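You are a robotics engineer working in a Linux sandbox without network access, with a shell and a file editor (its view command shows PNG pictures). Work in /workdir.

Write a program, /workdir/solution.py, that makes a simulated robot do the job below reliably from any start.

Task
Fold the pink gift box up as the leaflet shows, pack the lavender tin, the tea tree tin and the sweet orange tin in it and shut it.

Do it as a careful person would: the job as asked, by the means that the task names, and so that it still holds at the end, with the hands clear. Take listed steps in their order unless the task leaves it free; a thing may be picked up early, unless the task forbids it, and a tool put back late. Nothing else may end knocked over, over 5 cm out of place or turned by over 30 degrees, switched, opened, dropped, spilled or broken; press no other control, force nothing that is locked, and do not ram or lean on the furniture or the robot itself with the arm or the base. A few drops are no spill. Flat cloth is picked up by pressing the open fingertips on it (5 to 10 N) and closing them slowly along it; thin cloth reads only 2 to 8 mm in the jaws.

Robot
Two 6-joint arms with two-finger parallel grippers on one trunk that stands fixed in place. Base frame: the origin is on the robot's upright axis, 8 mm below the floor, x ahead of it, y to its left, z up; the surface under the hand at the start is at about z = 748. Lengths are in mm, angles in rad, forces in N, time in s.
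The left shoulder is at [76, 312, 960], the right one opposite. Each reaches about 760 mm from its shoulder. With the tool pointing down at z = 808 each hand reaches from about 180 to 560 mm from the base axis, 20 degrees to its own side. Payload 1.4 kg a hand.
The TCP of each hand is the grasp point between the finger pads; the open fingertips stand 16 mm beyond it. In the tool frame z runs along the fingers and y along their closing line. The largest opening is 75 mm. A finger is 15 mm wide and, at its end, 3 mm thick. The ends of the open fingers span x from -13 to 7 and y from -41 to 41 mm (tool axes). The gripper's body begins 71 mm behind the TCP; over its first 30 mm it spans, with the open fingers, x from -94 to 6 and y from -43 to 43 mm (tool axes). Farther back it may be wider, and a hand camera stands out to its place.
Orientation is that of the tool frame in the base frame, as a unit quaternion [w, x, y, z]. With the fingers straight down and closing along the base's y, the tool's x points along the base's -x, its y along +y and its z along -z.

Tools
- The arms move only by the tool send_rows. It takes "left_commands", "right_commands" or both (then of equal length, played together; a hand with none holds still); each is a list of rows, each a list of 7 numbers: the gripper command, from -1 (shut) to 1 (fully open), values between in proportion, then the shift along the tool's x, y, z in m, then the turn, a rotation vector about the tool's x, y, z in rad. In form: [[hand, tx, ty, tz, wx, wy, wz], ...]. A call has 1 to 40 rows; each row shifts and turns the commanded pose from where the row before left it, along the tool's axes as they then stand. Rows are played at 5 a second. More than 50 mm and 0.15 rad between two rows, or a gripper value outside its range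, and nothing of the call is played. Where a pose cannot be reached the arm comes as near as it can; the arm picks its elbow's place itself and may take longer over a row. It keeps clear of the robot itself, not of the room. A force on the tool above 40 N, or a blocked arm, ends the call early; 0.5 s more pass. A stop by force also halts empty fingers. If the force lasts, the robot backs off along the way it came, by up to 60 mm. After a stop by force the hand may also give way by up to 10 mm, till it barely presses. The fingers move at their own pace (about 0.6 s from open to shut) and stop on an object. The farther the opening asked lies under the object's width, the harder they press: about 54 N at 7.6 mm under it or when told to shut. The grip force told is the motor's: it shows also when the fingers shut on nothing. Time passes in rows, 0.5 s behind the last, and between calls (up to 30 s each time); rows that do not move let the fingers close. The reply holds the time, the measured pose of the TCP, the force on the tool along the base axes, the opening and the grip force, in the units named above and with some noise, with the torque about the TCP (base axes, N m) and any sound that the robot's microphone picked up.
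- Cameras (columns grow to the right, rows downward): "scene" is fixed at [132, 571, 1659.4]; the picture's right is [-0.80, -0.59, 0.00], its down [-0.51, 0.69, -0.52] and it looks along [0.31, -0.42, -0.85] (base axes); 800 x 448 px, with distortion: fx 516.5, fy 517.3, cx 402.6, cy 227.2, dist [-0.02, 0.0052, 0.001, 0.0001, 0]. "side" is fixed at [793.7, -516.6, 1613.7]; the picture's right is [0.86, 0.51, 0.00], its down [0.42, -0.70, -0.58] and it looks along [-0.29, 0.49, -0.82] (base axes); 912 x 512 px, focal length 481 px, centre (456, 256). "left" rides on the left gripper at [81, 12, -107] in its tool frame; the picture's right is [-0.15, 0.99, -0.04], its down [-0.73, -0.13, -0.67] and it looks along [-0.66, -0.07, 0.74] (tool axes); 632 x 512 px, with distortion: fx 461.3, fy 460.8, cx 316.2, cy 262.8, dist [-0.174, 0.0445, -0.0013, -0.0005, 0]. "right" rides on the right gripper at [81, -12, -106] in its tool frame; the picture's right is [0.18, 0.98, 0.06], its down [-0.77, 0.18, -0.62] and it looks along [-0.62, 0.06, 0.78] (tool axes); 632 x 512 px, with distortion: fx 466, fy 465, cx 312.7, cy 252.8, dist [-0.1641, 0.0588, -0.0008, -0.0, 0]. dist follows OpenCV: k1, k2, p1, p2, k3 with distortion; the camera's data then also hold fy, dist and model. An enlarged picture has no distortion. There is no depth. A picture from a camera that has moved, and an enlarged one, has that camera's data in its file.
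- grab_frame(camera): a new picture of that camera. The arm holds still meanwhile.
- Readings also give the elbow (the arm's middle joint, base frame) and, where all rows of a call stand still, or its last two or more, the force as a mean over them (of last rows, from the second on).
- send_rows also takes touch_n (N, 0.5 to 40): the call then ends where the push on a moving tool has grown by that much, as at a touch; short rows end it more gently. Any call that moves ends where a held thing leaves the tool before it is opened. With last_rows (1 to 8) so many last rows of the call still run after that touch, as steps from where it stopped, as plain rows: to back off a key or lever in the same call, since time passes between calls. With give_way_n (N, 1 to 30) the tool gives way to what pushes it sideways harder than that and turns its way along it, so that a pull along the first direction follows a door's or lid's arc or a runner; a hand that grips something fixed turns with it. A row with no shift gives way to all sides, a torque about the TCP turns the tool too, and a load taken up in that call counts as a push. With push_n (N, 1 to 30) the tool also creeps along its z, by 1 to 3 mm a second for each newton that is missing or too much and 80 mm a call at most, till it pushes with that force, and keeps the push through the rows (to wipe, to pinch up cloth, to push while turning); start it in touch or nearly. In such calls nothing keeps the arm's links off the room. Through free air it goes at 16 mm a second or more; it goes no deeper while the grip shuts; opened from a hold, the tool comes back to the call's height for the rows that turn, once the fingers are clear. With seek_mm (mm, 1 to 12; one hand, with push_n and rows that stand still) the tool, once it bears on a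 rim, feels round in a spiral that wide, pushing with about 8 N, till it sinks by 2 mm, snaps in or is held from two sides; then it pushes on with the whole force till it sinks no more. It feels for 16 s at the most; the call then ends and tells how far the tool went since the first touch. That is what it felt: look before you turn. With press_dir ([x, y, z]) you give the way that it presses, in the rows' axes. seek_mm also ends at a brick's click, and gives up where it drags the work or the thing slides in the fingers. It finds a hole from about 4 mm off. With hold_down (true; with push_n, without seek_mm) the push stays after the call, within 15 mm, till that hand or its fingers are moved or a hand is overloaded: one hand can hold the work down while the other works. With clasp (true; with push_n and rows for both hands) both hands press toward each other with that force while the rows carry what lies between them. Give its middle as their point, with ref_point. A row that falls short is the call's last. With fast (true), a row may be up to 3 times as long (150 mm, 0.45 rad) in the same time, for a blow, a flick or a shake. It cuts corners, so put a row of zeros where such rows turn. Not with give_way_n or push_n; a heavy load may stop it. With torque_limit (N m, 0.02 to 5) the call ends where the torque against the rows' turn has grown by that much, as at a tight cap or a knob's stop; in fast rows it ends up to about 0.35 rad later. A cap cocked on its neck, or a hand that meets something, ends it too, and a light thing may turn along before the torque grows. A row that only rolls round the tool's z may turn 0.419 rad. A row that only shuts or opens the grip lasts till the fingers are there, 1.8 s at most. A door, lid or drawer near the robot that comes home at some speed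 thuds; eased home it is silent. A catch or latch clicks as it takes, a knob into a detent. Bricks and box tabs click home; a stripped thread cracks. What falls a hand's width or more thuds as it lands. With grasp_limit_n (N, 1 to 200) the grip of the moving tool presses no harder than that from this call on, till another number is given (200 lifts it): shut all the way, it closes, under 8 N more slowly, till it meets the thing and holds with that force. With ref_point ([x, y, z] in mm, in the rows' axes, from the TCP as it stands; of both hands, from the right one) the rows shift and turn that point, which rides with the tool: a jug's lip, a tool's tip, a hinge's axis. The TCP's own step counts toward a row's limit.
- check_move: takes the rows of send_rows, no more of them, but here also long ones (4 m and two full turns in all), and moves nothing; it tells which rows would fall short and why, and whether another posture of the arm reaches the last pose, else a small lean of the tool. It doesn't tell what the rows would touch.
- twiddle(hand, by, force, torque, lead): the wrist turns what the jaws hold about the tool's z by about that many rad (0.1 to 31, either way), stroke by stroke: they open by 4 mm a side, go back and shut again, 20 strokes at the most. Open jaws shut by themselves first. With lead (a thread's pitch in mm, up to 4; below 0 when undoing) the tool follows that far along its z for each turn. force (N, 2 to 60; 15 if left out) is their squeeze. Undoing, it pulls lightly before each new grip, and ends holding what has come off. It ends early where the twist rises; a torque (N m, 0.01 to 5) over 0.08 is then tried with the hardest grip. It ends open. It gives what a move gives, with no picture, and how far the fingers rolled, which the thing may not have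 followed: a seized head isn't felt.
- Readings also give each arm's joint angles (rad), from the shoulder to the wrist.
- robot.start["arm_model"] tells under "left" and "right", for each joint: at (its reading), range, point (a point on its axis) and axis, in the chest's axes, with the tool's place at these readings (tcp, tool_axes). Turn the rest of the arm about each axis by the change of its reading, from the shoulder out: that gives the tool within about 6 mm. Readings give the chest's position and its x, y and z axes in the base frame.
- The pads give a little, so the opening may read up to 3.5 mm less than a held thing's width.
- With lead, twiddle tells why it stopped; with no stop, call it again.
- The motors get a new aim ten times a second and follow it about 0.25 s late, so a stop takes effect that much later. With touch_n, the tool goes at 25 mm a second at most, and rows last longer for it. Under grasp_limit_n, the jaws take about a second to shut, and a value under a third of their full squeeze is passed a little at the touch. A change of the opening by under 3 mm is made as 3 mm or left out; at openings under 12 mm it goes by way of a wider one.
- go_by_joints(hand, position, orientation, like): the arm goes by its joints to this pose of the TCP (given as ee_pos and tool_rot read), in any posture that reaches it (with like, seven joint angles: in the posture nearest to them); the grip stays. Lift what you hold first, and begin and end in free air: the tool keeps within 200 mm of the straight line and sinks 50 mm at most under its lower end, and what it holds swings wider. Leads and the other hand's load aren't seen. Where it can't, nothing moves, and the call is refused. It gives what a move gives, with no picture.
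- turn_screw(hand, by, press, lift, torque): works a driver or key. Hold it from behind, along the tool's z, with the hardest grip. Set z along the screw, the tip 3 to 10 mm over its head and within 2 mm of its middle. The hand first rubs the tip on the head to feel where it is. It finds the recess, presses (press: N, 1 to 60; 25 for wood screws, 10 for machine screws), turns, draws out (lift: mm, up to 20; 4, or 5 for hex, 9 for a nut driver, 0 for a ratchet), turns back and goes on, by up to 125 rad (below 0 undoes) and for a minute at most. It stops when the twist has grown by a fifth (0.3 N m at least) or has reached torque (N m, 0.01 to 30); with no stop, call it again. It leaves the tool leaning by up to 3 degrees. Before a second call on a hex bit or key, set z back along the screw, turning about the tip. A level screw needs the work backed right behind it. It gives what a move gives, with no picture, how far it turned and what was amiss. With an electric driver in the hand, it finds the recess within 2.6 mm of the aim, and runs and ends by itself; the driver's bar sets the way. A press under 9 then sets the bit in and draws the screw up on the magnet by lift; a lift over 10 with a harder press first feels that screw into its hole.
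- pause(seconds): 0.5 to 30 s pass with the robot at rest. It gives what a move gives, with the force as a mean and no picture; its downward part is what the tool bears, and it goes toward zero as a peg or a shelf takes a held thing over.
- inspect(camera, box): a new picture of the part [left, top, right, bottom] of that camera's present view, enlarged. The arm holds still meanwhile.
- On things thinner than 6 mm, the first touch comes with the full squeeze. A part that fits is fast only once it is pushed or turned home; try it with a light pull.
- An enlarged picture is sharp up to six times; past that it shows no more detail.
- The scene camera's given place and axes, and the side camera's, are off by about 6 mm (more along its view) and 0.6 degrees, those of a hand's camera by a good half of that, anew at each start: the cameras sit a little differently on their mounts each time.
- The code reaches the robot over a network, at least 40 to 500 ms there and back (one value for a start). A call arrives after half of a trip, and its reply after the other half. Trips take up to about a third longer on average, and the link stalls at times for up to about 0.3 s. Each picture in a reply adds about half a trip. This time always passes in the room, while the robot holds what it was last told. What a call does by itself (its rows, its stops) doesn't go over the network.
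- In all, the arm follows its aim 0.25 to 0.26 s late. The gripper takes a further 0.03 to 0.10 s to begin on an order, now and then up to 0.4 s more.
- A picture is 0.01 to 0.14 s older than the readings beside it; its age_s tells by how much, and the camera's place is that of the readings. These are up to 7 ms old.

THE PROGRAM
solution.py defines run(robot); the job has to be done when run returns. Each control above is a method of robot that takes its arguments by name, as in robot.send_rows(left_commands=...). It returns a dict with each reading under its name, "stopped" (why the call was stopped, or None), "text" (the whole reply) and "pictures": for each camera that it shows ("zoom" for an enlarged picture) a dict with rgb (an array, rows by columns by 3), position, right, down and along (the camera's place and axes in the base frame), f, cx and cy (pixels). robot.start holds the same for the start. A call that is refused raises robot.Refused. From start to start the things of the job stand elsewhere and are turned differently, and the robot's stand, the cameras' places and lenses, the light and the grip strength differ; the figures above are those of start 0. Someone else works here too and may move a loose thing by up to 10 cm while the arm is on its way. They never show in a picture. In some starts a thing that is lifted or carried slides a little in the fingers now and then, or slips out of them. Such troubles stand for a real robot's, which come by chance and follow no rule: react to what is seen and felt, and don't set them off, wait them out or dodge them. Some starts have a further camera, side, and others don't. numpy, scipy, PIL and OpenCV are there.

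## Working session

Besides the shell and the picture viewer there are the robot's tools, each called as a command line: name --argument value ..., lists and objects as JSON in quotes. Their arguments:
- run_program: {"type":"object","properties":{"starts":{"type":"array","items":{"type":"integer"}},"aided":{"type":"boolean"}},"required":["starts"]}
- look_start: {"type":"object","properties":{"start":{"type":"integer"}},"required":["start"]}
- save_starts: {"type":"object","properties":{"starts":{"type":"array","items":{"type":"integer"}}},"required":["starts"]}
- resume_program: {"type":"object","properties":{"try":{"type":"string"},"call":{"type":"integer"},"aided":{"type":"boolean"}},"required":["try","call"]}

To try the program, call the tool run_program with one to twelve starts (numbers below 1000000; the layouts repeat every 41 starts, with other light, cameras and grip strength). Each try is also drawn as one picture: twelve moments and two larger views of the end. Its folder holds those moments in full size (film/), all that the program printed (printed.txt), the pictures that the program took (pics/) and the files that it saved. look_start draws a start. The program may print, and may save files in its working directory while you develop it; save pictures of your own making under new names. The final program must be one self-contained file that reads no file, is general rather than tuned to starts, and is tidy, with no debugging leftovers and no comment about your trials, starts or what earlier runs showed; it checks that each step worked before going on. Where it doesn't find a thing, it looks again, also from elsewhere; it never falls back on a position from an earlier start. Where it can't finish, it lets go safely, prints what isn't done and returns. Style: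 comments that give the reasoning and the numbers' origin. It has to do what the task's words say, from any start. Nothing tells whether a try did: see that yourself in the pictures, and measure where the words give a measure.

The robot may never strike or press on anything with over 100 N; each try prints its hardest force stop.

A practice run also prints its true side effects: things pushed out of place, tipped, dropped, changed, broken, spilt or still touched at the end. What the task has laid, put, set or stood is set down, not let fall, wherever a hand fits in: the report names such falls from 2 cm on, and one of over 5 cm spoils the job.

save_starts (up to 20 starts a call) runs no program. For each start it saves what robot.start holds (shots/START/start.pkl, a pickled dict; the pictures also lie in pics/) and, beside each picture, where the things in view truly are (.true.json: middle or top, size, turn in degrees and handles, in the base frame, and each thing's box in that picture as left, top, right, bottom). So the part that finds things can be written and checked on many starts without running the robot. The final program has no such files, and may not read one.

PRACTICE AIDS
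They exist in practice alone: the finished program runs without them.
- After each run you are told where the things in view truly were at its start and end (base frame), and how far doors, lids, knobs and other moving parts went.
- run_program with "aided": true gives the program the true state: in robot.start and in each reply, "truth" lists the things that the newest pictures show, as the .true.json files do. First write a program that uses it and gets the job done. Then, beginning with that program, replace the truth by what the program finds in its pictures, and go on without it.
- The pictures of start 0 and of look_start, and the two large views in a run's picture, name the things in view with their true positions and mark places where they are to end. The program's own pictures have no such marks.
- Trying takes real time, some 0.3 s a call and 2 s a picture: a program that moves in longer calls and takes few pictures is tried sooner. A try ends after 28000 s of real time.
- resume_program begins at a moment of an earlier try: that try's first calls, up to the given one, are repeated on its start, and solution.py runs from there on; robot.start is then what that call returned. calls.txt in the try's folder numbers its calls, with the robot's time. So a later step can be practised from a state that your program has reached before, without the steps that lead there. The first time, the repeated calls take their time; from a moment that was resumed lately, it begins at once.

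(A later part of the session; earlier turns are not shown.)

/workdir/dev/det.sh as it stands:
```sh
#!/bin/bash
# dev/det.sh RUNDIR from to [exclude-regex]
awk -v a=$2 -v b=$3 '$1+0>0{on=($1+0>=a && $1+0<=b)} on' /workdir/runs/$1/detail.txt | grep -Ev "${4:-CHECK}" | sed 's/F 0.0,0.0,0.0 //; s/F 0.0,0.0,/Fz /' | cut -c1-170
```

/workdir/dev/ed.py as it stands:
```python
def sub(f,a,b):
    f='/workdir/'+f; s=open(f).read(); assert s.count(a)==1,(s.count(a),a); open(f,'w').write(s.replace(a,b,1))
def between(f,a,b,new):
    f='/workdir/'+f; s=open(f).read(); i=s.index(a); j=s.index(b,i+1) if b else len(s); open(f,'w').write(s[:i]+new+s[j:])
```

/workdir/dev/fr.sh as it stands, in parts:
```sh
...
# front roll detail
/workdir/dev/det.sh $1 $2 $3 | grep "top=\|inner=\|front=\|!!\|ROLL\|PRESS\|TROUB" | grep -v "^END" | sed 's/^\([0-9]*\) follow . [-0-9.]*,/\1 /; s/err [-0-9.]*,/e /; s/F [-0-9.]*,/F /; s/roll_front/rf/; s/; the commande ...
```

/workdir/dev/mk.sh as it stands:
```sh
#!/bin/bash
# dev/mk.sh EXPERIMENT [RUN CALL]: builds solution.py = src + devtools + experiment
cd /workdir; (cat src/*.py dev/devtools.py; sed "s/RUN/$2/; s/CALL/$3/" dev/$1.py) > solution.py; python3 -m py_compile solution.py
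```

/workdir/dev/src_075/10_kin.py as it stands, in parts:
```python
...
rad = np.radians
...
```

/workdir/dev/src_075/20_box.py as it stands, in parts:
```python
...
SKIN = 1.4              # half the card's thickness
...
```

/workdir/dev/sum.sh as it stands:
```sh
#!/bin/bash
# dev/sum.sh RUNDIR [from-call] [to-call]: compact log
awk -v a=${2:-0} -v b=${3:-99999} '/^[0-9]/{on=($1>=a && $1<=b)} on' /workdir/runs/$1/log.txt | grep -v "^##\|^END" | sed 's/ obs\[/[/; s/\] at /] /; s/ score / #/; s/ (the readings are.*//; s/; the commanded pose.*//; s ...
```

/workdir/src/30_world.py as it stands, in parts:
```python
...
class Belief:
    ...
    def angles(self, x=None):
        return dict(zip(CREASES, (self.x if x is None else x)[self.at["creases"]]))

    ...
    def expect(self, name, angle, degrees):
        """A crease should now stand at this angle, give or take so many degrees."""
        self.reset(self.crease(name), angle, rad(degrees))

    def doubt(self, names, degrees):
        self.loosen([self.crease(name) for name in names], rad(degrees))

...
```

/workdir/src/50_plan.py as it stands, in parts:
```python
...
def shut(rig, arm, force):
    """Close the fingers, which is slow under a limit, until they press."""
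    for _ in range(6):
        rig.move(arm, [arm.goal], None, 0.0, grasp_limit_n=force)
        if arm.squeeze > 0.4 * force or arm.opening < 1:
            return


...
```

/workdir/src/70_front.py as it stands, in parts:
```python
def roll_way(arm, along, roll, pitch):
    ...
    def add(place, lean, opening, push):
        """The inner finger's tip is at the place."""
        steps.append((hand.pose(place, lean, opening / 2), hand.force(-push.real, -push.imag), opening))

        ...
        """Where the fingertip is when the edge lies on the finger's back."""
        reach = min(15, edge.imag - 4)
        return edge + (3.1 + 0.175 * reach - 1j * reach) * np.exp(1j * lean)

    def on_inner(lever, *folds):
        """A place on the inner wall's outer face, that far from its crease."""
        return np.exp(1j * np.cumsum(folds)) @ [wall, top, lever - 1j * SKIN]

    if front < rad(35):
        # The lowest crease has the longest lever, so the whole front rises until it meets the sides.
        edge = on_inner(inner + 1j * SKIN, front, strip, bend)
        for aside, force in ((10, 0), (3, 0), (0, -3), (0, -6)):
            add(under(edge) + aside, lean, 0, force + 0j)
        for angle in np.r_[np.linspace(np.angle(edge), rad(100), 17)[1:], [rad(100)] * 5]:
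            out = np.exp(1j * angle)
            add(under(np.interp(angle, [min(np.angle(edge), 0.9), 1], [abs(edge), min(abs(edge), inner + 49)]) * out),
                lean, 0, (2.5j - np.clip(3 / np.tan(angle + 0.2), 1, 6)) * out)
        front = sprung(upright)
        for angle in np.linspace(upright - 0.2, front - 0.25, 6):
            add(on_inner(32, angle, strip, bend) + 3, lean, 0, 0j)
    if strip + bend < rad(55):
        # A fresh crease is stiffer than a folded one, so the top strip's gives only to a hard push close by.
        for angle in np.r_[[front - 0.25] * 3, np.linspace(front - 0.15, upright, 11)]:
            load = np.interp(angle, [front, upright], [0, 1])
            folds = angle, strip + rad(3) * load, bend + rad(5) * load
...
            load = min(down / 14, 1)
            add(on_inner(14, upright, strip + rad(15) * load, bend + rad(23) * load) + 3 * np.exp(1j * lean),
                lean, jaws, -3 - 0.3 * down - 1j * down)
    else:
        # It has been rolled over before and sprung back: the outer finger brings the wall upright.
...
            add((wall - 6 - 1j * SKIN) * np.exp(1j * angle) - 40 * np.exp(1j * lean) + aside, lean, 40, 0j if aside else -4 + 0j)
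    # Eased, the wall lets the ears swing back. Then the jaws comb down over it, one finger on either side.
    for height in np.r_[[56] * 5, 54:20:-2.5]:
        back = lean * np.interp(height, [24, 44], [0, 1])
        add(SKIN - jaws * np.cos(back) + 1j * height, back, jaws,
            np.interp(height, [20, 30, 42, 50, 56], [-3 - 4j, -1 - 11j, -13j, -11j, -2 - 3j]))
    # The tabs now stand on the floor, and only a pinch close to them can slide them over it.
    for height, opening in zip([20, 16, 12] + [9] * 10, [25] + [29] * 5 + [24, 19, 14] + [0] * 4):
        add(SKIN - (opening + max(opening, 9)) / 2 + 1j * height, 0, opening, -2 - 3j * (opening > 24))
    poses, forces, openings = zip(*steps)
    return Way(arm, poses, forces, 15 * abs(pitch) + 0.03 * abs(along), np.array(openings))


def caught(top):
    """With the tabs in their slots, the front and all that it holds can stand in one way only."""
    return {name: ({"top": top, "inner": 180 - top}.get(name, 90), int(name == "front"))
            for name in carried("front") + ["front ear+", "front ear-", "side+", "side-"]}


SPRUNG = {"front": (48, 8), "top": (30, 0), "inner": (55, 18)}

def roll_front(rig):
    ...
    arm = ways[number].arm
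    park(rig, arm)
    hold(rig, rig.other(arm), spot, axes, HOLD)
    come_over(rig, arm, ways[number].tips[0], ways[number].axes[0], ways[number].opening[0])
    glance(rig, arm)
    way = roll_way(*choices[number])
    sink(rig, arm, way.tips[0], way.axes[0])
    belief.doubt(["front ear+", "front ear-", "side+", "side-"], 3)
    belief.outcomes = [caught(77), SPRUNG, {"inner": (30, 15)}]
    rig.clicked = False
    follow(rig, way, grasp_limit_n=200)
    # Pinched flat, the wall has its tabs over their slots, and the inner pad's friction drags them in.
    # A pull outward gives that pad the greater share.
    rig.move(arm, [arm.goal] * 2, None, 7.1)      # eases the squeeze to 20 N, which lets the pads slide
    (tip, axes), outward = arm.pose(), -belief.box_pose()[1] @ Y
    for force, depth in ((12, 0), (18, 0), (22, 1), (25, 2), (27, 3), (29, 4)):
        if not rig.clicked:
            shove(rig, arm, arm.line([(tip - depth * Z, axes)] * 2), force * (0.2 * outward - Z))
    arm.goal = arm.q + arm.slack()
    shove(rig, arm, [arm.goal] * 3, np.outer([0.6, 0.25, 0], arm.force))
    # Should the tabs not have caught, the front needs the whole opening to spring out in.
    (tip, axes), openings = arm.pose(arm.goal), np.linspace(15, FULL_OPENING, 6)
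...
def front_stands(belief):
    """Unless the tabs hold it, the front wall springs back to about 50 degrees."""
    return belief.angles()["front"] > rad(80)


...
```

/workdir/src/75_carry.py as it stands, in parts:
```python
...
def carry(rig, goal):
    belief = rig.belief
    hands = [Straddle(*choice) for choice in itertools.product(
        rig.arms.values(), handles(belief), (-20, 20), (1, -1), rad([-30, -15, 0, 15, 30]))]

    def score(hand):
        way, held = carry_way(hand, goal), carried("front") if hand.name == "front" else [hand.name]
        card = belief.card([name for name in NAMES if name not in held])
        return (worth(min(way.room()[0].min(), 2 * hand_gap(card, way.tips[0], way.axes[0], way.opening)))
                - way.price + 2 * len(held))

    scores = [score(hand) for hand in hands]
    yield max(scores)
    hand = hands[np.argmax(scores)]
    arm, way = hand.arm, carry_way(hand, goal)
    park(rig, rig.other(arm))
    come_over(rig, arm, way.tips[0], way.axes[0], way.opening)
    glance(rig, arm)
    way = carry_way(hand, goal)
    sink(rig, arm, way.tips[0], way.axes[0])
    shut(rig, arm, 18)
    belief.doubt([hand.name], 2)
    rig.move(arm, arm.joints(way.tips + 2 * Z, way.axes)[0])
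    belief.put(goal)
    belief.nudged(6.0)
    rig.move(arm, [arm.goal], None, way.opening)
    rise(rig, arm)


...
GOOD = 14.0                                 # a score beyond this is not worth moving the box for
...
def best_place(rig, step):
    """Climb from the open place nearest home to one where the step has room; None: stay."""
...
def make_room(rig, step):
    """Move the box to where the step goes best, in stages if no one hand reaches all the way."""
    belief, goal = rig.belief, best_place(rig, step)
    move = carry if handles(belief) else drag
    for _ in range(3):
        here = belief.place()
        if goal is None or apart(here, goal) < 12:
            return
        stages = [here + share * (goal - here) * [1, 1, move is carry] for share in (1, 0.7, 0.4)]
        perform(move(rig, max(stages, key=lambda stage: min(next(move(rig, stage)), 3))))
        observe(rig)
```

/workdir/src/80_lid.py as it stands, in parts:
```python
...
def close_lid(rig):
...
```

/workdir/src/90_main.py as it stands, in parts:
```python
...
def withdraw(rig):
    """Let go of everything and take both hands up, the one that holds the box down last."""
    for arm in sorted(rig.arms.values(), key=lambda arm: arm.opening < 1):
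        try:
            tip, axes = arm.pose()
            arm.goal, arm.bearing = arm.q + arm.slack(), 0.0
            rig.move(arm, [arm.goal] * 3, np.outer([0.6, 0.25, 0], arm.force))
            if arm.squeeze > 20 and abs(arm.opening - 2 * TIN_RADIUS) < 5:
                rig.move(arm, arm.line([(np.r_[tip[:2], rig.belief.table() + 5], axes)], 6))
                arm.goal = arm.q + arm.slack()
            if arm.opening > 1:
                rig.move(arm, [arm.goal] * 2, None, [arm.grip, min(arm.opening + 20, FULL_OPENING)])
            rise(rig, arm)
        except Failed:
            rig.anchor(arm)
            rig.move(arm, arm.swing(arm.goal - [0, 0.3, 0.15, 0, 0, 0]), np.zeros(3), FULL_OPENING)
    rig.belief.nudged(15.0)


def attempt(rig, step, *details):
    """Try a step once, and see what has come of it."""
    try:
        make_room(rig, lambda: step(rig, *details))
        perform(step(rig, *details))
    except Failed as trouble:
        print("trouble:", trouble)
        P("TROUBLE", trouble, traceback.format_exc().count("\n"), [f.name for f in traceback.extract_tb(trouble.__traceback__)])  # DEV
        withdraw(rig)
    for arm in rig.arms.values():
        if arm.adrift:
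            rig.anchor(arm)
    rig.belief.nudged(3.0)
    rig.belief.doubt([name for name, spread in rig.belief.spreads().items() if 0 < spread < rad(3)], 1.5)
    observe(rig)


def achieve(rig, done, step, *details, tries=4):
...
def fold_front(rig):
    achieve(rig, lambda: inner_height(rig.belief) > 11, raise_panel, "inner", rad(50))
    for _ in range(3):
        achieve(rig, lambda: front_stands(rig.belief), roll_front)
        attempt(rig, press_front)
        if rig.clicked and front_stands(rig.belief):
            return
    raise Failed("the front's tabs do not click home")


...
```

```bash
cd /workdir
cat src/78_tins.py src/80_lid.py
```

```text
# ---------------------------------------------------------------------------
# Packing the tins
# ---------------------------------------------------------------------------

# Ways to hold a tin level: the hand tilted forward by so much, and turned from its arm's direction.
TILTS, TURNS = rad([0, -12, 12, 22, 30, 37]), rad(np.arange(-105, 106, 15))
TIN_OPENING = 64.0


def tin_grasps(arm, top, depth=13.0):
    """Fingertips and axes, by tilt and turn, with the fingers reaching that far down the tin."""
    x, y, _ = top - arm.chain.base
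    axes = about(2, np.arctan2(y, x) + TURNS) @ about(1, np.pi - TILTS[:, None])
    return top + 5 * axes[..., 2] * [1, 1, 0] + (standing(axes)[..., 2:] - depth) * Z, axes


def grasp_scores(arm, name, top):
    """How much room each way of holding the tin has, with its lid's middle there."""
    belief = arm.belief
    rim = TIN_RADIUS * about(2, np.arange(24) * np.pi / 12) @ X
    things = np.concatenate([belief.card()] + [other + rim for key, other in belief.tins.items() if key != name])
    things = things[things[:, 2] > belief.table() + 8]
    tips, axes = tin_grasps(arm, top)
    gaps = [hand_gap(things, tips + up * Z, axes, TIN_OPENING) for up in (0, 50)]
    room = np.minimum(leeway(arm, tips, axes, opening=TIN_OPENING, tray=False)[0], 1.5 * np.minimum(*gaps))
    room = np.minimum(room, leeway(arm, tips + 72 * Z, axes, opening=TIN_OPENING)[0])
    camera = belief.clutter.gap(tips + axes @ (arm.mount[0] - TIP)) - 25
    return worth(np.minimum(room, camera)) - 12 * np.abs(TILTS)[:, None] - 5 * over_rim(belief, tips, axes)


def over_rim(belief, tips, axes):
    """Whether a fingertip would be near the tray's rim, or beyond it."""
    gaps = [belief.clutter.gap(tips + side * axes[..., 1] - 30 * Z) for side in (-34, 0, 34)]
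    return (gaps[1] < 0) & (np.max(gaps, axis=0) > -18)


def in_box(belief, top):
    origin, turn = belief.box_pose()
    return (top - origin) @ turn


def packed(belief, name):
    """In the box, and out of the way of the lid's wings and flap."""
    x, y, _ = in_box(belief, belief.tins[name])
    return abs(x) < 63 and -18 < y < 28


def plan_transfer(rig, name):
    """Score, arm, goal, and the grasps at both ends; where no one grasp does it, by way of the table."""
    belief, arms = rig.belief, list(rig.arms.values())
    others = [top for key, top in belief.tins.items() if key != name]

    def free(top, distance):
        return all(np.linalg.norm((top - other)[:2]) > distance for other in others)

    def scores(top):
        return np.array([grasp_scores(arm, name, top) for arm in arms])

    def link(first, second, goal=None):
        both = np.minimum(first.max(2), second.max(2))
        arm, tilt = np.unravel_index(both.argmax(), both.shape)
        return both.max(), arms[arm], goal, (tilt, first[arm, tilt].argmax()), (tilt, second[arm, tilt].argmax())

    seats = belief.on_panel("floor", [[x, y, SKIN + TIN_HEIGHT] for y in (3, 20, -12) for x in (-56, 56, 0)])
    seat = next((top for top in seats if free(top, 52)), seats[2])
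    start, end = scores(belief.tins[name]), scores(seat)
    plans = [link(start, end, seat)]
    if plans[0][0] < 0:
        card = belief.card()[:, :2]
        for top in grid(range(280, 480, 35), range(-150, 330, 40)) + (belief.table() + TIN_HEIGHT - SKIN) * Z:
            if (free(top, 75) and belief.clutter.gap(top) > 45 and np.linalg.norm(card - top[:2], axis=1).min() > 65
                    and top @ belief.clutter.inward > belief.clutter.edge + 55):
                halt = scores(top)
                score, *plan = link(start, halt, top)
                plans.append((min(score, link(halt, end)[0]) - 5, *plan))
    return max(plans, key=lambda plan: plan[0])


def tin_way(arm, first, last):
    """A low way from one pose to the other, so that a tin that slips out does not fall far."""
    (start, axes), (end, last_axes), belief = first, last, arm.belief
    azimuth, *_, roll = np.diff(arm.joints([start, end], [axes, last_axes])[0], axis=0)[0]
    turn = azimuth - roll + wrap(rotvec(last_axes @ axes.T)[2] - azimuth + roll)
    shares = np.linspace(0, 1, 20)
    tips, turned = start + shares[:, None] * (end - start), about(2, shares * turn) @ axes
    card = belief.card()
    distance = np.linalg.norm(tips[:, None, :2] - card[:, :2], axis=2)
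    tips[:, 2] = np.maximum((card[:, 2] + np.interp(distance, [45, 250], [26, -180])).max(1), belief.table() + 48)
    return list(zip(tips, turned))


def pack_tin(rig, name):
    belief = rig.belief
    score, arm, goal, pick, put = plan_transfer(rig, name)
    yield score
    park(rig, rig.other(arm))
    top = belief.tins[name]
    tip, axes = (part[pick] for part in tin_grasps(arm, top))
    depth = 9.5 if over_rim(belief, tip, axes) else 13.0
    come_over(rig, arm, tip, axes, TIN_OPENING)
    sink(rig, arm, tip + 35 * Z, axes)
    seen = find_tins(rig.view(arm.hand))
    belief.tins.update(seen)
    if name not in seen or np.linalg.norm((seen[name] - top)[:2]) > 15:
        raise Failed(f"the {name} is not where it was")
    tip = tin_grasps(arm, seen[name], depth)[0][pick]
    rig.travel(arm, arm.line([(tip + 22 * Z, axes), (tip, axes)], 7))
    shut(rig, arm, 30)
    if not 44 < arm.opening < 54:
        raise Failed(f"the {name} is not between the fingers")
    end, last_axes = (part[put] for part in tin_grasps(arm, goal, depth))
    try:
        rig.move(arm, arm.line([(tip + 6 * Z, axes)] + tin_way(arm, (tip, axes), (end, last_axes)), 20), slips=0)
        rig.move(arm, arm.line([(end + 8 * Z, last_axes)], 12), slips=0)
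        end = end + (arm.pose(arm.goal)[0] - arm.pose()[0]) * [0.7, 0.7, 0]
        rig.move(arm, arm.line([(end, last_axes)] * 2, 3), -3 * Z)
    finally:
        belief.tins[name] = np.r_[arm.pose()[0][:2], goal[2]]
    rig.move(arm, [arm.goal] * 2, np.zeros(3), [0, arm.opening + 10])
    rig.travel(arm, arm.line([(end + 25 * Z, last_axes)]))
    rise(rig, arm)


def locate_tin(rig, name):
    """Look for a tin where it was last, then all over the table."""
    belief, postures = rig.belief, []

    def nearby():
        for distance in (280, 380) if name in belief.tins else ():
            arm = min(rig.arms.values(), key=lambda arm: np.linalg.norm(arm.chain.base - belief.tins[name]))
            park(rig, rig.other(arm))
            yield look_at(rig, arm, belief.tins[name], distance, postures)
            postures.append(arm.goal)

    for view in itertools.chain(nearby(), sweep(rig)):
        seen = find_tins(view)
        belief.tins.update(seen)
        if name in seen:
            return
    raise Failed(f"the {name} is nowhere to be seen")


LID_MOMENT = 210.0      # N mm


def lift_way(arm, along, roll, pitch, backs):
    """The way of a hand that pinches the flap and so raises the lid and the back wall."""
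    panel = PANELS["flap"]
    spot = panel.pivot + 24 * panel.outward + along * X
    axes = about(2, pitch) @ frame(-panel.outward, roll * X)
    poses = [arm.belief.panel_pose("flap", dict(back=back, lid=min(0.6 * back, rad(10)))) for back in backs]
    return Way(arm, [(R @ spot + t, R @ axes) for R, t in poses], np.outer(np.minimum(6 * backs, 1.5), Z),
               10 * abs(pitch), 30.0)


def lift_back(rig):
    belief = rig.belief
    backs = np.linspace(belief.angles()["back"], rad(40), 16)
    choices = list(itertools.product(rig.arms.values(), (-30, 0, 30), (1, -1), rad([-30, -15, 0, 15, 30])))
    ways = [lift_way(*choice, backs[::3]) for choice in choices]
    spots = grid((-55, -28, 0, 28, 55), (-15, 0, 15))
    score, number, spot, axes = plan_pair(rig, ways, spots, 0.02 * np.abs(spots[:, 0]) - 0.1 * spots[:, 1],
                                          belief.card())
    yield score
    arm = ways[number].arm
    park(rig, arm)
    hold(rig, rig.other(arm), spot, axes, 16)
    come_over(rig, arm, ways[number].tips[0], ways[number].axes[0], 30.0)
    glance(rig, arm)
    way = lift_way(*choices[number], np.r_[backs, [backs[-1]] * 12, np.linspace(backs[-1], sprung(backs[-1]), 8)])
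    sink(rig, arm, way.tips[0], way.axes[0])
    belief.doubt(["back", "lid", "flap"], [8, 3, 6])
    shut(rig, arm, 20)
    follow(rig, way)
    rig.move(arm, [arm.goal], np.zeros(3), 30.0)
    belief.expect("back", sprung(backs[-1]), 8)
    park(rig, arm)
    let_go(rig, rig.other(arm))


def lid_way(arm, along, roll, pitch, lean, stages, opening=0.0):
    """The way of a hand that pushes the back wall upright and the lid over and down.

    Each stage gives the back wall's angle, the lid's, and the share of the push that is due.
    """
    hand, wall, lid, steps = Straddle(arm, "back", along, roll, pitch), LID_Y - WALL_Y, FLAP_Y - LID_Y, []
    for back, bend, share in stages:
        # The lid's front edge lies on the finger's back at first, later its face on the fingertip.
        out, lever = np.exp(1j * (back + bend)), np.interp(back + bend, [1.3, 1.9], [lid - 18, 58])
        edge = wall * np.exp(1j * back) + (lid - 1j * SKIN) * out
        slope = max(back + bend, np.pi / 2 + lean + 0.17)
        corner = 3.1 * np.clip(5 * np.sin(slope - lean), -1, 1)
        tip = edge - (lid - lever) * np.exp(1j * slope) + corner * np.exp(1j * lean) - 12 * min(share, 0)
        push = (max(share, 0) * np.interp(bend, [0.2, 0.4], [PANELS["back"].moment / (lever + wall), LID_MOMENT / lever])
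                * (1j - np.interp(back + bend, [0.3, 1.2], [1.0, 0.35])) * out)
        steps.append((hand.pose(tip, lean, opening / 2), hand.force(-push.real, -push.imag)))
    return Way(arm, *zip(*steps), 15 * abs(pitch) + 0.03 * abs(along), opening)


def tuck_way(arm, along, axes, stages):
    """The way of a fingertip that pushes the flap in; stages give the lid's angle, the flap's and the push."""
    belief, steps = arm.belief, []
    for lid, flap, force in stages:
        R, t = belief.panel_pose("flap", dict(back=rad(89), lid=lid, flap=flap))
        corner = axes @ (np.clip(3 * R[:, 2] @ axes, -1, 1) * [7, 3.1, 0])
        tip = R @ [along, FLAP_Y + 29, -SKIN] + t - corner
        tip[2] = max(tip[2], belief.table() + TOP_Y - WALL_Y + 6 + standing(axes)[2])
        # Square to the flap, the push would drive the lid down; friction lets it point higher.
        steps.append(((tip, axes), force * (R[:, 2] - np.interp(flap, rad([85, 106]), [0.45, 0.15]) * R[:, 1])))
    return Way(arm, *zip(*steps))


class LidHand:
    """An open hand with its inner finger on the half shut lid and its outer one behind the back wall."""

    def __init__(self, arm):
        self.arm, self.turn = arm, arm.belief.box_pose()[1]
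        self.hinge = arm.belief.on_panel("back", PANELS["lid"].pivot, dict(back=np.pi / 2))
        self.outer = np.sign(arm.pose()[1][:, 1] @ self.turn[:, 1])

    def lever(self):
        """From the lid's crease to the inner fingertip, in the box's axes."""
        tip, axes = self.arm.pose()
        tip = tip - axes @ [7 * np.clip(5 * axes[2, 0], -1, 1), self.outer * self.arm.opening / 2, 0]
        return (tip - self.hinge) @ self.turn

    def angle(self):
        _, back, up = self.lever()
        return np.arctan2(-back, up) + SKIN / np.hypot(back, up)

    def span(self):
        """The opening at which the outer finger touches the wall."""
        return (SKIN - self.lever()[1]) / abs(self.arm.pose()[1][:, 1] @ self.turn[:, 1])

    def way(self, angles, moments, backing=0.0):
        """The hand turns with the lid."""
        (tip, _), (goal, axes), lever = self.arm.pose(), self.arm.pose(self.arm.goal), self.lever()
        turns = [rot(self.turn[:, 0] * turn) for turn in np.asarray(angles) - self.angle()]
        down = [Z / ((turn @ self.turn @ lever) @ self.turn[:, 1]) for turn in turns]
        return Way(self.arm, [(goal + (turn - np.eye(3)) @ (tip - self.hinge), turn @ axes) for turn in turns],
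                   np.reshape(moments, (-1, 1)) * down - np.reshape(backing, (-1, 1)) * self.turn[:, 1])


def follow_both(rig, *ways):
    rig.play({way.arm: way.arm.steps(way.arm.joints(way.tips, way.axes)[0], way.forces) for way in ways})


def up_and_over(belief, last):
    """Stages that take the lid from where it rests to this angle on the upright back wall."""
    back, lid = belief.angles()["back"], belief.angles()["lid"]
    bent = max(lid, rad(10))
    return ([(back, lid, share) for share in (-1, -0.3, 0)]
            + [(angle, bent, min(0.5 + angle - back, 1)) for angle in np.arange(back, np.pi / 2, 0.07)]
            + [(np.pi / 2, angle, 1) for angle in np.r_[bent:last:0.07, max(bent, last)]])


def raise_back(rig):
    belief = rig.belief
    stages = up_and_over(belief, 0)
    stages += stages[-1:] * 12 + [(rad(a), rad(6), (a - 46) / 80) for a in range(88, 30, -4)]
    choices = list(itertools.product(rig.arms.values(), (-30, 0, 30), (1, -1), rad([-30, -15, 0, 15, 30]),
                                     rad([-35, -20])))
    ways = [lid_way(*choice, stages[::4]) for choice in choices]
    card = np.r_[belief.card(), belief.card(carried("lid"), dict(back=np.pi / 2, lid=rad(15)))]
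    spots = grid((-55, -28, 0, 28, 55), (-20, -5))
    score, number, spot, axes = plan_pair(rig, ways, spots, 0.05 * np.abs(spots[:, 0]), card)
    yield score
    arm = ways[number].arm
    park(rig, arm)
    hold(rig, rig.other(arm), spot, axes, 16)
    come_over(rig, arm, ways[number].tips[0], ways[number].axes[0])
    glance(rig, arm)
    way = lid_way(*choices[number], stages)
    sink(rig, arm, way.tips[0], way.axes[0])
    belief.doubt(["back", "lid"], [15, 6])
    follow(rig, way)
    belief.expect("back", rad(45), 15)
    park(rig, arm)
    let_go(rig, rig.other(arm))


def close_lid(rig):
    belief = rig.belief
    flap, over = belief.angles()["flap"], up_and_over(belief, rad(50))
    choices = list(itertools.product(rig.arms.values(), (-30, 0, 30), (1, -1), rad([-30, -15, 0, 15, 30]),
                                     [rad(-40)]))
    ways = [lid_way(*choice, over[::3], FULL_OPENING) for choice in choices]
    card = np.concatenate([belief.card(carried("lid"), dict(back=np.pi / 2, lid=rad(a))) for a in (0, 20, 35, 50)])
    spots = grid((-50, -25, 0, 25, 50), [3.6 - WALL_Y]) + (TOP_Y - WALL_Y + 1) * Z
    score, number, spot, axes = plan_pair(rig, ways, spots, 0.1 * np.abs(spots[:, 0]), card)
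    yield score
    arm, choice = ways[number].arm, choices[number]
    holder = rig.other(arm)
    park(rig, arm)
    hold(rig, holder, spot, axes, 11)
    come_over(rig, arm, ways[number].tips[0], ways[number].axes[0], FULL_OPENING)
    glance(rig, arm)
    way = lid_way(*choice, over, FULL_OPENING)
    sink(rig, arm, way.tips[0], way.axes[0])
    belief.doubt(["back", "lid", "flap"], [15, 25, 20])
    follow(rig, way, counter=1.0)
    rig.move(holder, [holder.goal] * 3, np.outer([0.6, 0.25, 0], holder.force))
    tip, outward = holder.pose(holder.goal)[0], -belief.box_pose()[1] @ Y
    rig.travel(holder, holder.line([(tip + 6 * Z + 5 * outward, axes), (tip + 12 * Z + 35 * outward, axes)]))
    hand = LidHand(arm)
    for share in (0.6, 0.9):
        follow_both(rig, hand.way(hand.angle() + np.linspace(0, share * (rad(59) - hand.angle()), 3), 0.7 * LID_MOMENT))
        P(np.degrees(hand.angle()), hand.lever(), hand.span())  # DEV
    rig.move(arm, [arm.goal], None, hand.span())
    lid = hand.angle()
    rig.travel(holder, holder.line([(tuck_way(holder, spot[0], axes, [(lid, flap - 0.25, 0)]).tips[0], axes)]))
    stages = ([(lid, angle, np.interp(angle, [flap - 0.05, flap + 0.05, rad(104)], [0, 3, 6.5]))
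               for angle in np.linspace(flap - 0.1, rad(108), 10)]
              + [(angle, rad(108), 6.5) for angle in np.linspace(lid, rad(73), 7)]
              + [(rad(74), rad(100), 3), (rad(75), rad(92), 0), (rad(76), rad(60), 0)])
    lids, _, pushes = np.transpose(stages)
    follow_both(rig, tuck_way(holder, spot[0], axes, stages),
                hand.way(lids, np.interp(lids, rad([68, 73]), [0.8, 2]) * LID_MOMENT, pushes))
    for name in ("back", "lid", "flap", "back ear+", "back ear-"):
        belief.expect(name, np.pi / 2, 2 if "ear" in name else 20)
    # Nothing but the flap's friction stops the lid, so the push grows until it lies level.
    for share in np.arange(1.6, 4, 0.3):
        if hand.angle() < rad(87):
            follow_both(rig, hand.way(np.linspace(hand.angle(), rad(89), 4), share * LID_MOMENT))
    rig.wait(5)
    park(rig, holder)
    let_go(rig, arm)


def lid_shut(belief):
    return belief.angles()["back"] + belief.angles()["lid"] > rad(170)
```

```bash
cd /workdir && python3 - <<'EOF'
import sys; sys.path.insert(0,'/workdir/dev')
from ed import *
f='src/70_front.py'
between(f,"    if strip + bend < rad(55):","    poses, forces, openings",'''    if strip + bend < rad(55):
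        # A fresh crease is stiffer than a folded one, so the top strip's gives only to a hard push close by.
        # Friction would keep the fingertip from sliding there: it is set on anew.
        for angle in np.r_[[front - 0.25] * 3, np.linspace(front - 0.15, upright, 11)]:
            load = np.interp(angle, [front, upright], [0, 1])
            folds = angle, strip + rad(3) * load, bend + rad(5) * load
            add(on_inner(14, *folds) + 3 * np.exp(1j * lean), lean, jaws, 4j * load * np.exp(1j * (sum(folds) - 0.1)))
        for down in np.r_[3.5:18:1.5, [18] * 5, 14, 9]:
            load = min(down / 14, 1)
            add(on_inner(14, upright, strip + rad(15) * load, bend + rad(23) * load) + 3 * np.exp(1j * lean),
                lean, jaws, -3 - 0.3 * down - 1j * down)
        comb(np.r_[[56] * 5, 54:20:-2.5], 13)       # eased at first, the wall lets the ears swing back
    elif not front_stands(arm.belief):
        # It has been rolled over before and sprung back: the outer finger brings the wall upright.
        for aside, angle in [(10 + 6j, front)] + [(0, a) for a in np.linspace(front, upright, 10)]:
            add((wall - 7 - 1j * SKIN) * np.exp(1j * angle) - 40 * np.exp(1j * lean) + aside, lean, 40,
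                0j if aside else -4 + 0j)
        comb(np.r_[50:20:-2.5], np.interp(strip + bend, rad([60, 110]), [13, 5]))
    # The tabs now stand on the floor, and only a pinch close to them can slide them over it.
    for height, opening in zip([20, 16, 12] + [9] * 10, [26] + [29] * 5 + [24, 19, 14] + [0] * 4):
        add(SKIN - (opening + max(opening, 9)) / 2 + 1j * height + 8 * (not steps), 0, opening, -2 - 2j * (opening > 24))
''')
sub(f,"    if front < rad(35):",'''    def comb(heights, force):
        """The jaws go down over the wall, one finger on either side."""
        for height in heights:
            back = lean * np.interp(height, [24, 44], [0, 1])
            down = force * np.interp(height, [20, 30, 42, 50, 56], [0.3, 0.85, 1, 0.85, 0.23])
            add(SKIN - jaws * np.cos(back) + 1j * height, back, jaws, 0.25 * down - 3.3 - 1j * down)

    if front < rad(35):''')
sub(f,"None, 7.1)      # eases the squeeze to 20 N,","None, 6.9)      # eases the squeeze to about 19 N,")
sub(f,'''SPRUNG = {"front": (48, 8), "top": (30, 0), "inner": (55, 18)}''','''SPRUNG = {"front": (52, 6), "top": (50, 0), "inner": (52, 18)}
RAISED = {"front": (40, 15), "inner": (28, 10)}''')
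sub(f,'''[caught(77), SPRUNG, {"inner": (30, 15)}]''','''[caught(77), SPRUNG, RAISED, {"inner": (30, 15)}]''')
f='src/75_carry.py'
sub(f,'''    belief.doubt([hand.name], 2)
''','''    belief.doubt([hand.name], 2)
    if hand.name == "front" and not rig.clicked:
        belief.outcomes = [{}, SPRUNG]
''')
sub(f,'''    belief, goal = rig.belief, best_place(rig, step)
''','''    belief, goal = rig.belief, None if next(step()) > GOOD - 3 else best_place(rig, step)
''')
f='src/90_main.py'
sub(f,'''    for _ in range(3):
        achieve(rig, lambda: front_stands(rig.belief), roll_front)
        attempt(rig, press_front)
''','''    for _ in range(6):
        attempt(rig, roll_front)
        if front_stands(rig.belief):
            attempt(rig, press_front)
''')
sub(f,"    except Failed as trouble:\n        print(\"trouble","    except (Failed, rig.robot.Refused) as trouble:\n        print(\"trouble")
sub(f,"arm.opening + 20","arm.opening + 45")
f='src/80_lid.py'
sub(f,'''    for name in ("back", "lid", "flap", "back ear+", "back ear-"):
        belief.expect(name, np.pi / 2, 2 if "ear" in name else 20)
''','')
sub(f,'''    belief.doubt(["back", "lid", "flap"], [15, 25, 20])
''','''    belief.outcomes = [SHUT, {"back": (50, 8), "lid": (35, 20), "flap": (60, 20)}]
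''')
sub(f,"LID_MOMENT = 210.0      # N mm\n",'''LID_MOMENT = 210.0      # N mm
SHUT = {"back": (88, 3), "lid": (90, 10), "flap": (88, 0), "wing+": (90, 0), "wing-": (90, 0),
        "back ear+": (90, 0), "back ear-": (90, 0)}
''')
EOF
cat > dev/e34.py <<'EOF'
RESUME='/workdir/runs/RUN/cp_CALL.pkl'; FIRST=4
_e=experiment
def experiment(rig):
    if rig.belief.angles()['top']<rad(85): attempt(rig,press_front)
    _e(rig)
EOF
dev/mk.sh e34 089_start4 687
```

```text
(no output)
```

resume_program --try "089_start4" --call 687 --aided true

```text
start 4: the program ran to its end; ended at 2278 s after 648 calls; force stops 0; side effects: gift box lid is still touched; gift box roll is still touched; gift box flap is still touched; picture: runs/090_start4/film.png
truly, at the start (base frame, mm): pink gift box middle [441.0, 113.0, 746.0], turned -155.0 degrees; lavender tin middle [506.0, 437.0, 758.0], turned -20.0 degrees; pink gift box inside top [442.0, 112.0, 747.0], turned -155.0 degrees; tea tree tin middle [351.0, 356.0, 758.0], turned -77.0 degrees; sweet orange tin middle [410.0, 424.0, 758.0], turned -13.0 degrees; pink gift box right side middle [332.0, 61.0, 746.0], turned to 0.0 degrees (shut 90.0, open 0.0); pink gift box right front ear middle [295.0, 140.0, 746.0], turned to -0.0 degrees (shut 90.0, open 0.0); tin tray middle [417.0, 399.0, 750.0], turned -63.0 degrees; pink gift box right back ear middle [369.0, -15.0, 746.0], turned to 0.0 degrees (shut 90.0, open 0.0); pink gift box inner wall middle [381.0, 240.0, 746.0], turned to -0.0 degrees (shut 90.0, open 0.0); pink gift box wall top middle [392.0, 215.0, 746.0], turned to -0.0 degrees (shut 90.0, open 0.0); pink gift box right lid wing middle [415.0, -86.0, 746.0], turned to 0.0 degrees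 (shut 90.0, open 0.0); pink gift box front wall middle [404.0, 191.0, 746.0], turned to -0.0 degrees (shut 90.0, open 0.0); pink gift box back wall middle [478.0, 36.0, 746.0], turned to -0.0 degrees (shut 90.0, open 0.0); pink gift box left front ear middle [512.0, 244.0, 746.0], turned to -0.0 degrees (shut 90.0, open 0.0); pink gift box lid middle [513.0, -37.0, 746.0], turned to -0.0 degrees (shut 90.0, open 0.0)
truly, at the end (base frame, mm): pink gift box middle [402.0, -18.0, 746.0], turned 179.0 degrees; lavender tin middle [450.0, -25.0, 756.0], turned 7.0 degrees; pink gift box inside top [402.0, -20.0, 747.0], turned 179.0 degrees; tea tree tin middle [341.0, -19.0, 756.0], turned 12.0 degrees; sweet orange tin middle [397.0, -20.0, 756.0], turned 30.0 degrees; pink gift box wall top middle [402.0, 40.0, 794.0], turned to 84.8 degrees (shut 90.0, open 0.0); pink gift box lid flap middle [402.0, 21.0, 830.0], turned to 102.7 degrees (shut 90.0, open 0.0); pink gift box inner wall middle [402.0, 37.0, 771.0], turned to 94.3 degrees (shut 90.0, open 0.0); pink gift box front wall middle [402.0, 44.0, 770.0], turned to 89.4 degrees (shut 90.0, open 0.0); pink gift box lid middle [401.0, -34.0, 821.0], turned to 65.5 degrees (shut 90.0, open 0.0); pink gift box right front ear middle [335.0, 41.0, 770.0], turned to 89.6 degrees (shut 90.0, open 0.0); pink gift box back wall middle [401.0, -82.0, 770.0], turned to 85.4 degrees (shut 90.0, open 0.0); pink gift box left front ear middle [470.0, 39.0, 770.0], turned to 89.6 degrees (shut 90.0, open 0.0); pink gift box right back ear middle [331.0, -76.0, 770.0], turned to 89.3 degrees (shut 90.0, open 0.0); pink gift box right lid wing middle [309.0, -22.0, 807.0], turned to 89.7 degrees (shut 90.0, open 0.0); pink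 gift box left back ear middle [470.0, -78.0, 770.0], turned to 89.3 degrees (shut 90.0, open 0.0)
truly, parts that move: pink gift box right side turns from 90 (shut) to 0 (open) degrees: 0 at the start, 0 to 90 on the way, 89.9 at the end; pink gift box right front ear turns from 90 (shut) to 0 (open) degrees: -0 at the start, -0 to 90.6 on the way, 89.6 at the end; pink gift box right back ear turns from 90 (shut) to 0 (open) degrees: 0 at the start, 0 to 90.1 on the way, 89.3 at the end; pink gift box inner wall turns from 90 (shut) to 0 (open) degrees: -0 at the start, -0 to 110.7 on the way, 94.3 at the end; pink gift box wall top turns from 90 (shut) to 0 (open) degrees: -0 at the start, -0 to 96.9 on the way, 84.8 at the end; pink gift box right lid wing turns from 90 (shut) to 0 (open) degrees: 0 at the start, 0 to 155.7 on the way, 89.7 at the end; pink gift box front wall turns from 90 (shut) to 0 (open) degrees: -0 at the start, -0 to 90.6 on the way, 89.4 at the end; pink gift box back wall turns from 90 (shut) to 0 (open) degrees: -0 at the start, -0.5 to 90.5 on the way, 85.4 at the end
trouble: the lavender tin is not where it was
trouble: right hand would fall short: row 5 (row 5: the arm would meet the other arm; short by 3.0 mm and 0.017 rad; no clear posture reaches the last pose from here; it does with the tool turned by [0.209, 0.122, -0.105] rad about the base axes)
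```

```bash
cd /workdir && dev/sum.sh 090_start4; grep "^##\|^END\|EXC" runs/090_start4/log.txt | cut -c1-300
```

```text
688 PRESS_FRONT #22 [8] 391,-81,185 top=90 inner=90/88
716 CARRY 385,-135,194 #25 [6] 386,-131,194
741 RAISE_PANEL w+ 156 #6 [4] 385,-131,194 w+=41^74
768 CARRY 415,-15,174 #25 [6] 412,-16,173
793 RAISE_PANEL w+ 156 #16 [4] 412,-16,173 w+=91^156
818 RAISE_PANEL w- 156 #21 [10] 398,-9,170 w-=29^61
851 RAISE_PANEL w- 156 #17 [4] 400,-11,170 w-=92^158
878 RAISE_PANEL flap 121 #20 [4] 399,-9,170 flap=40^74
903 RAISE_PANEL flap 121 #18 [4] 399,-9,170 flap=71^123
928 LIFT_BACK #19 [6] 400,-10,170 back=14^24
971 CARRY 415,-105,178 #25 [8] 415,-104,178 top=90/88 inner=90
996 RAISE_BACK #10 [6] 414,-103,178 back=43
1040 CARRY 415,-135,186 #25 [6] 416,-132,186
1063 PACK_TIN lavender tin #8 [6] 417,-131,186
1100 PACK_TIN lavender tin #13 TROUBLE the lavender tin is not where it was 16 [ 'pack_tin'] [4] 417,-131,186
1129 PACK_TIN lavender tin #13 [4] 417,-130,186
1167 CARRY 415,-75,178 #25 [6] 412,-77,178
1188 PACK_TIN tea tree tin #14 [6] 411,-78,178
1235 CARRY 405,-45,178 #25 [6] 403,-47,177 top=90/85 inner=90/94 back=40
1256 PACK_TIN sweet orange tin #15 [6] 403,-48,177
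1291 CLOSE_LID #24
55.91466180426889 [ -1.2 -40.6  29.2] 51.66497740408639
57.69058869656108 [ -1.2 -41.6  28. ] 51.13375918874536 TROUBLE right hand would fall short: row 5 (row 5: the arm would meet the other arm; short by 3.0 mm and 0.017 rad; no clear posture reaches the last   REFUSED 1335 go_by_joints it found no way there; nothing moved EXC Refused('it found no way there; nothing moved') ['experiment:2518', 'shut_box:2384', 'achieve:2320', 'attempt:2508', 'attempt:2307', 'withdraw:229
## 927 1597s fold_lid done (332s real)
## 1034 1780s fold_back done (169s real)
## 1290 2217s pack_tins done (363s real) at 403,-48,177 e(6,-6,-4,0) swe 399,-48,757 e(5.9,-4.8,1.4) tea 342,-45,756 e(4.4,-4.2,-0.2) lav 452,-55,758 e(5.7,-5.1,1.8)
EXC Refused('it found no way there; nothing moved') ['experiment:2518', 'shut_box:2384', 'achieve:2320', 'attempt:2508', 'attempt:2307', 'withdraw:2294', 'anchor:1009', 'f:2425', 'call:68', '_answer:54']
END 1335 at 402,-48,177 e(1,-29,-4,-3) front=89 top=90/85 inner=90/94 back=40/85 lid=2/66 flap=69/103 s+=90 s-=90 fe+=90 fe-=90 be+=90 be-=89 w+=90 w-=91
```

```bash
cd /workdir
dev/det.sh 090_start4 1291 1340 | cut -c1-150; dev/det.sh 090_start4 1063 1162 "swing_to\|evidence\|CHECK" | grep -v "swing_to\|evid" | cut -c1-120
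```

```text
1291 CLOSE_LID score 24
1296 glance l 0.3,0.3,-0.1
1298 sink l 3.3,-55,68 err 2.2,-1.2,-0.8 |3| 
1300 land l 0.2,-55,55 err -0.9,-1.3,-1.2 Fz -2.5 |3| 
1302 land l -0.6,-55,55 err -1.7,-1.1,-1.5 Fz -5.0 |6| 
1304 hold l -1.3,-55,56 err -0.7,0.2,1.0 Fz -11 |11| 
1307 glance r -3.0,-0.0,-0.0
1309 sink r -1.4,218,63 err -1.4,0.9,-0.3 |2| 
1311 follow r -1.1,52,55 err -1.0,5.2,-6.8 F 0.0,-1.4,-3.6 |4| front=90 back=90 lid=51 be+=90 be-=90
1313 close_lid l -2.4,-55,56 err -1.2,0.0,0.4 |1| front=89
1315 close_lid l 0.9,-90,68 err 2.0,-0.1,0.5 |3| 
1317 follow_both r -0.9,51,55 err -0.8,5.0,-6.1 Fz -3.6 |2| lid=54
1319 follow_both r -1.2,52,56 err -0.9,5.4,-5.2 Fz -3.5 |2| lid=56
1321 close_lid r -1.2,50,58 err -0.9,3.7,-2.8 Fz -3.5 |2| open 51.0 1.0 box=[398, -42, 746],178,t0 lid=55
1323 close_lid l 1.4,-55,110 err 0.3,-1.0,-0.5 |2| 
1325 follow_both l 3.2,-68,56 err 4.0,-1.4,-4.3 |4| box=[402, -18, 746],179,t0 back=84 lid=68 flap=101 be+=89 be-=89
1327 follow_both r -4.5,33,70 err -4.1,-7.9,25 Fz -5.7 |18| open 50.6 0.1 lid=67
1329 follow_both r -3.1,31,80 err -2.6,-4.1,45 Fz -6.8 |23| open 50.1 0.0 lid=68
1330 follow_both r -3.1,31,80 err -2.6,-4.1,45 Fz -6.8 |23| open 50.1 0.0 
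TROUBLE right hand would fall short: row 5 (row 5: the arm would meet the other arm; short by 3.0 mm and 0.017 rad; no clear posture reaches the last 
1332 withdraw r -4.6,30,81 err -1.5,-0.6,0.9 |8| open 50.6 0.1 lid=67
1334 withdraw r -3.8,39,86 err -0.7,7.9,6.1 |7| back=85 lid=66 flap=103
   REFUSED 1335 go_by_joints it found no way there; nothing moved
EXC Refused('it found no way there; nothing moved') ['experiment:2518', 'shut_box:2384', 'achieve:2320', 'attempt:2508', 'attempt:2307', 'withdraw:229
Traceback (most recent call last):
  File "solution.py", line 2303, in attempt
    perform(step(rig, *details))
    ~~~~~~~^^^^^^^^^^^^^^^^^^^^^
  File "solution.py", line 2491, in perform
    _perform(spy())
    ~~~~~~~~^^^^^^^
  File "solution.py", line 1927, in perform
    next(plan, None)
    ~~~~^^^^^^^^^^^^
  File "solution.py", line 2490, in spy
    next(plan,None)
    ~~~~^^^^^^^^^^^
  File "solution.py", line 2266, in close_lid
    follow_both(rig, hand.way(np.linspace(hand.angle(), rad(89), 4), share * LID_MOMENT))
    ~~~~~~~~~~~^^^^^^^^^^^^^^^^^^^^^^^^^^^^^^^^^^^^^^^^^^^^^^^^^^^^^^^^^^^^^^^^^^^^^^^^^^
  File "solution.py", line 2189, in follow_both
    rig.play({way.arm: way.arm.steps(way.arm.joints(way.tips, way.axes)[0], way.forces) for way in ways})
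    ~~~~~~~~^^^^^^^^^^^^^^^^^^^^^^^^^^^^^^^^^^^^^^^^^^^^^^^^^^^^^^^^^^^^^^^^^^^^^^^^^^^^^^^^^^^^^^^^^^^^^
  File "solution.py", line 2456, in play
    try: _play(rig,moves,*args,**kw)
         ~~~~~^^^^^^^^^^^^^^^^^^^^^^
  File "solution.py", line 992, in play
    raise Failed(verdict)
<run_path>.Failed: right hand would fall short: row 5 (row 5: the arm would meet the other arm; short by 3.0 mm and 0.017 rad; no clear posture reache

During handling of the above exception, another exception occurred:

Traceback (most recent call last):
  File "solution.py", line 2292, in withdraw
    rise(rig, arm)
    ~~~~^^^^^^^^^^
  File "solution.py", line 1171, in rise
    rig.travel(arm, arm.line([(halfway, axes), (top, axes)]))
                    ~~~~~~~~^^^^^^^^^^^^^^^^^^^^^^^^^^^^^^^^
  File "solution.py", line 912, in line
    raise Failed(f"the {self.hand} hand cannot reach along its way")
<run_path>.Failed: the right hand cannot reach along its way

During handling of the above exception, another exception occurred:

Traceback (most recent call last):
  File "solution.py", line 2527, in run
    try: experiment(rig)
         ~~~~~~~~~~^^^^^
  File "solution.py", line 2540, in experiment
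    _e(rig)
    ~~^^^^^
  File "solution.py", line 2518, in experiment
    t=time.time(); stage(rig); P(f'## {rig.robot.n} {rig.robot.t:.0f}s {stage.__name__} done ({time.time()-t:.0f}s real)',*([compare(rig),tinerr(rig)]
                   ~~~~~^^^^^
  File "solution.py", line 2384, in shut_box
    achieve(rig, lambda: lid_shut(rig.belief), close_lid)
    ~~~~~~~^^^^^^^^^^^^^^^^^^^^^^^^^^^^^^^^^^^^^^^^^^^^^^
  File "solution.py", line 2320, in achieve
    attempt(rig, step, *details)
    ~~~~~~~^^^^^^^^^^^^^^^^^^^^^
  File "solution.py", line 2508, in attempt
    _attempt(rig,step,*details)
    ~~~~~~~~^^^^^^^^^^^^^^^^^^^
  File "solution.py", line 2307, in attempt
    withdraw(rig)
    ~~~~~~~~^^^^^
  File "solution.py", line 2294, in withdraw
    rig.anchor(arm)
    ~~~~~~~~~~^^^^^
  File "solution.py", line 1009, in anchor
    self.take(self.robot.go_by_joints(hand=arm.hand, position=[float(v) for v in p],
              ~~~~~~~~~~~~~~~~~~~~~~~^^^^^^^^^^^^^^^^^^^^^^^^^^^^^^^^^^^^^^^^^^^^^^^
  File "solution.py", line 2425, in f
    try: r=getattr(s._r,k)(**kw)
           ~~~~~~~~~~~~~~~^^^^^^
Refused: it found no way there; nothing moved

END 1335 at 402,-48,177 e(1,-29,-4,-3) front=89 top=90/85 inner=90/94 back=40/85 lid=2/66 flap=69/103 s+=90 s-=90 fe+=90 fe-=90 be+=90 be-=89 w+=90 w-
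  1063 1835s obs[6] at 416,-132,186 e(5,-8,-4,-1)
1063 PACK_TIN lavender tin score 8
1069 sink l -153,-555,41 err -0.8,-0.8,0.5 |1| open 64.0 0.1 
1072 pack_tin l -154,-553,5.3 err -0.8,-0.4,-0.2 |1| open 64.0 0.0 
1074 shut l -154,-554,4.6 err -1.1,-0.8,-0.8 |5| open 49.1 20.2 
1078 pack_tin l 83,-232,45 err 3.6,-0.7,-1.9 |3| open 49.1 27.1 
1080 pack_tin l 83,-231,9.4 err 3.6,0.2,-1.2 |1| open 49.1 27.6 
1082 pack_tin l 86,-235,-0.8 err 9.0,-3.3,-3.4 Fz -3.0 |5| open 49.1 27.2 
1084 pack_tin l 88,-236,-0.7 err 11,-4.6,-3.3 |4| open 59.0 0.0 
1086 pack_tin l 80,-229,28 err 3.0,2.6,0.8 |2| open 59.1 0.1 
  1094 1890s obs[6] at 417,-131,186 e(6,-6,-4,-1)
CHECKPOINT 1100 1100
1100 PACK_TIN lavender tin score 13
1108 sink r 86,-234,37 err -1.3,-2.0,-1.9 |4| open 63.6 0.0 
TROUBLE the lavender tin is not where it was 16 ['attempt', 'perform', 'perform', 'spy', 'pack_tin']
1111 withdraw l 45,-525,238 err 0.0,-0.4,0.0 |1| open 59.1 0.0 
1113 withdraw l 45,-526,239 err -0.2,-0.7,1.0 |2| 
1115 withdraw r 85,-233,31 err -0.7,1.1,-5.0 |4| open 63.6 0.0 
1117 withdraw r 85,-234,31 err -0.3,0.6,-5.3 |1| 
  1123 1934s obs[4] at 417,-131,186 e(6,-6,-4,-1)
CHECKPOINT 1129 1129
1129 PACK_TIN lavender tin score 13
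1137 sink r 49,-163,35 err -1.1,-0.8,-0.2 |2| open 65.7 0.1 
1140 pack_tin r 49,-161,1.0 err -2.2,0.1,1.0 |2| open 65.7 0.1 
1142 shut r 50,-162,-0.1 err -1.1,-0.3,-0.1 |4| open 49.1 18.7 
1144 pack_tin r -53,2.6,74 err 4.2,-0.5,-0.8 |2| open 49.1 26.4 
1146 pack_tin r -56,1.8,14 err 0.9,-1.3,-0.4 |1| open 49.1 27.1 
1148 pack_tin r -51,3.9,3.5 err 6.6,-0.1,-3.4 Fz -3.0 |4| open 49.1 26.5 
1150 pack_tin r -51,3.8,3.0 err 6.8,-0.1,-3.9 |2| open 59.1 0.0 
1152 pack_tin r -55,2.7,33 err 2.4,-1.3,0.7 |1| open 59.1 0.1 
  1158 1997s obs[4] at 417,-130,186 e(6,-6,-4,-1)
CHECKPOINT 1167 1167
```

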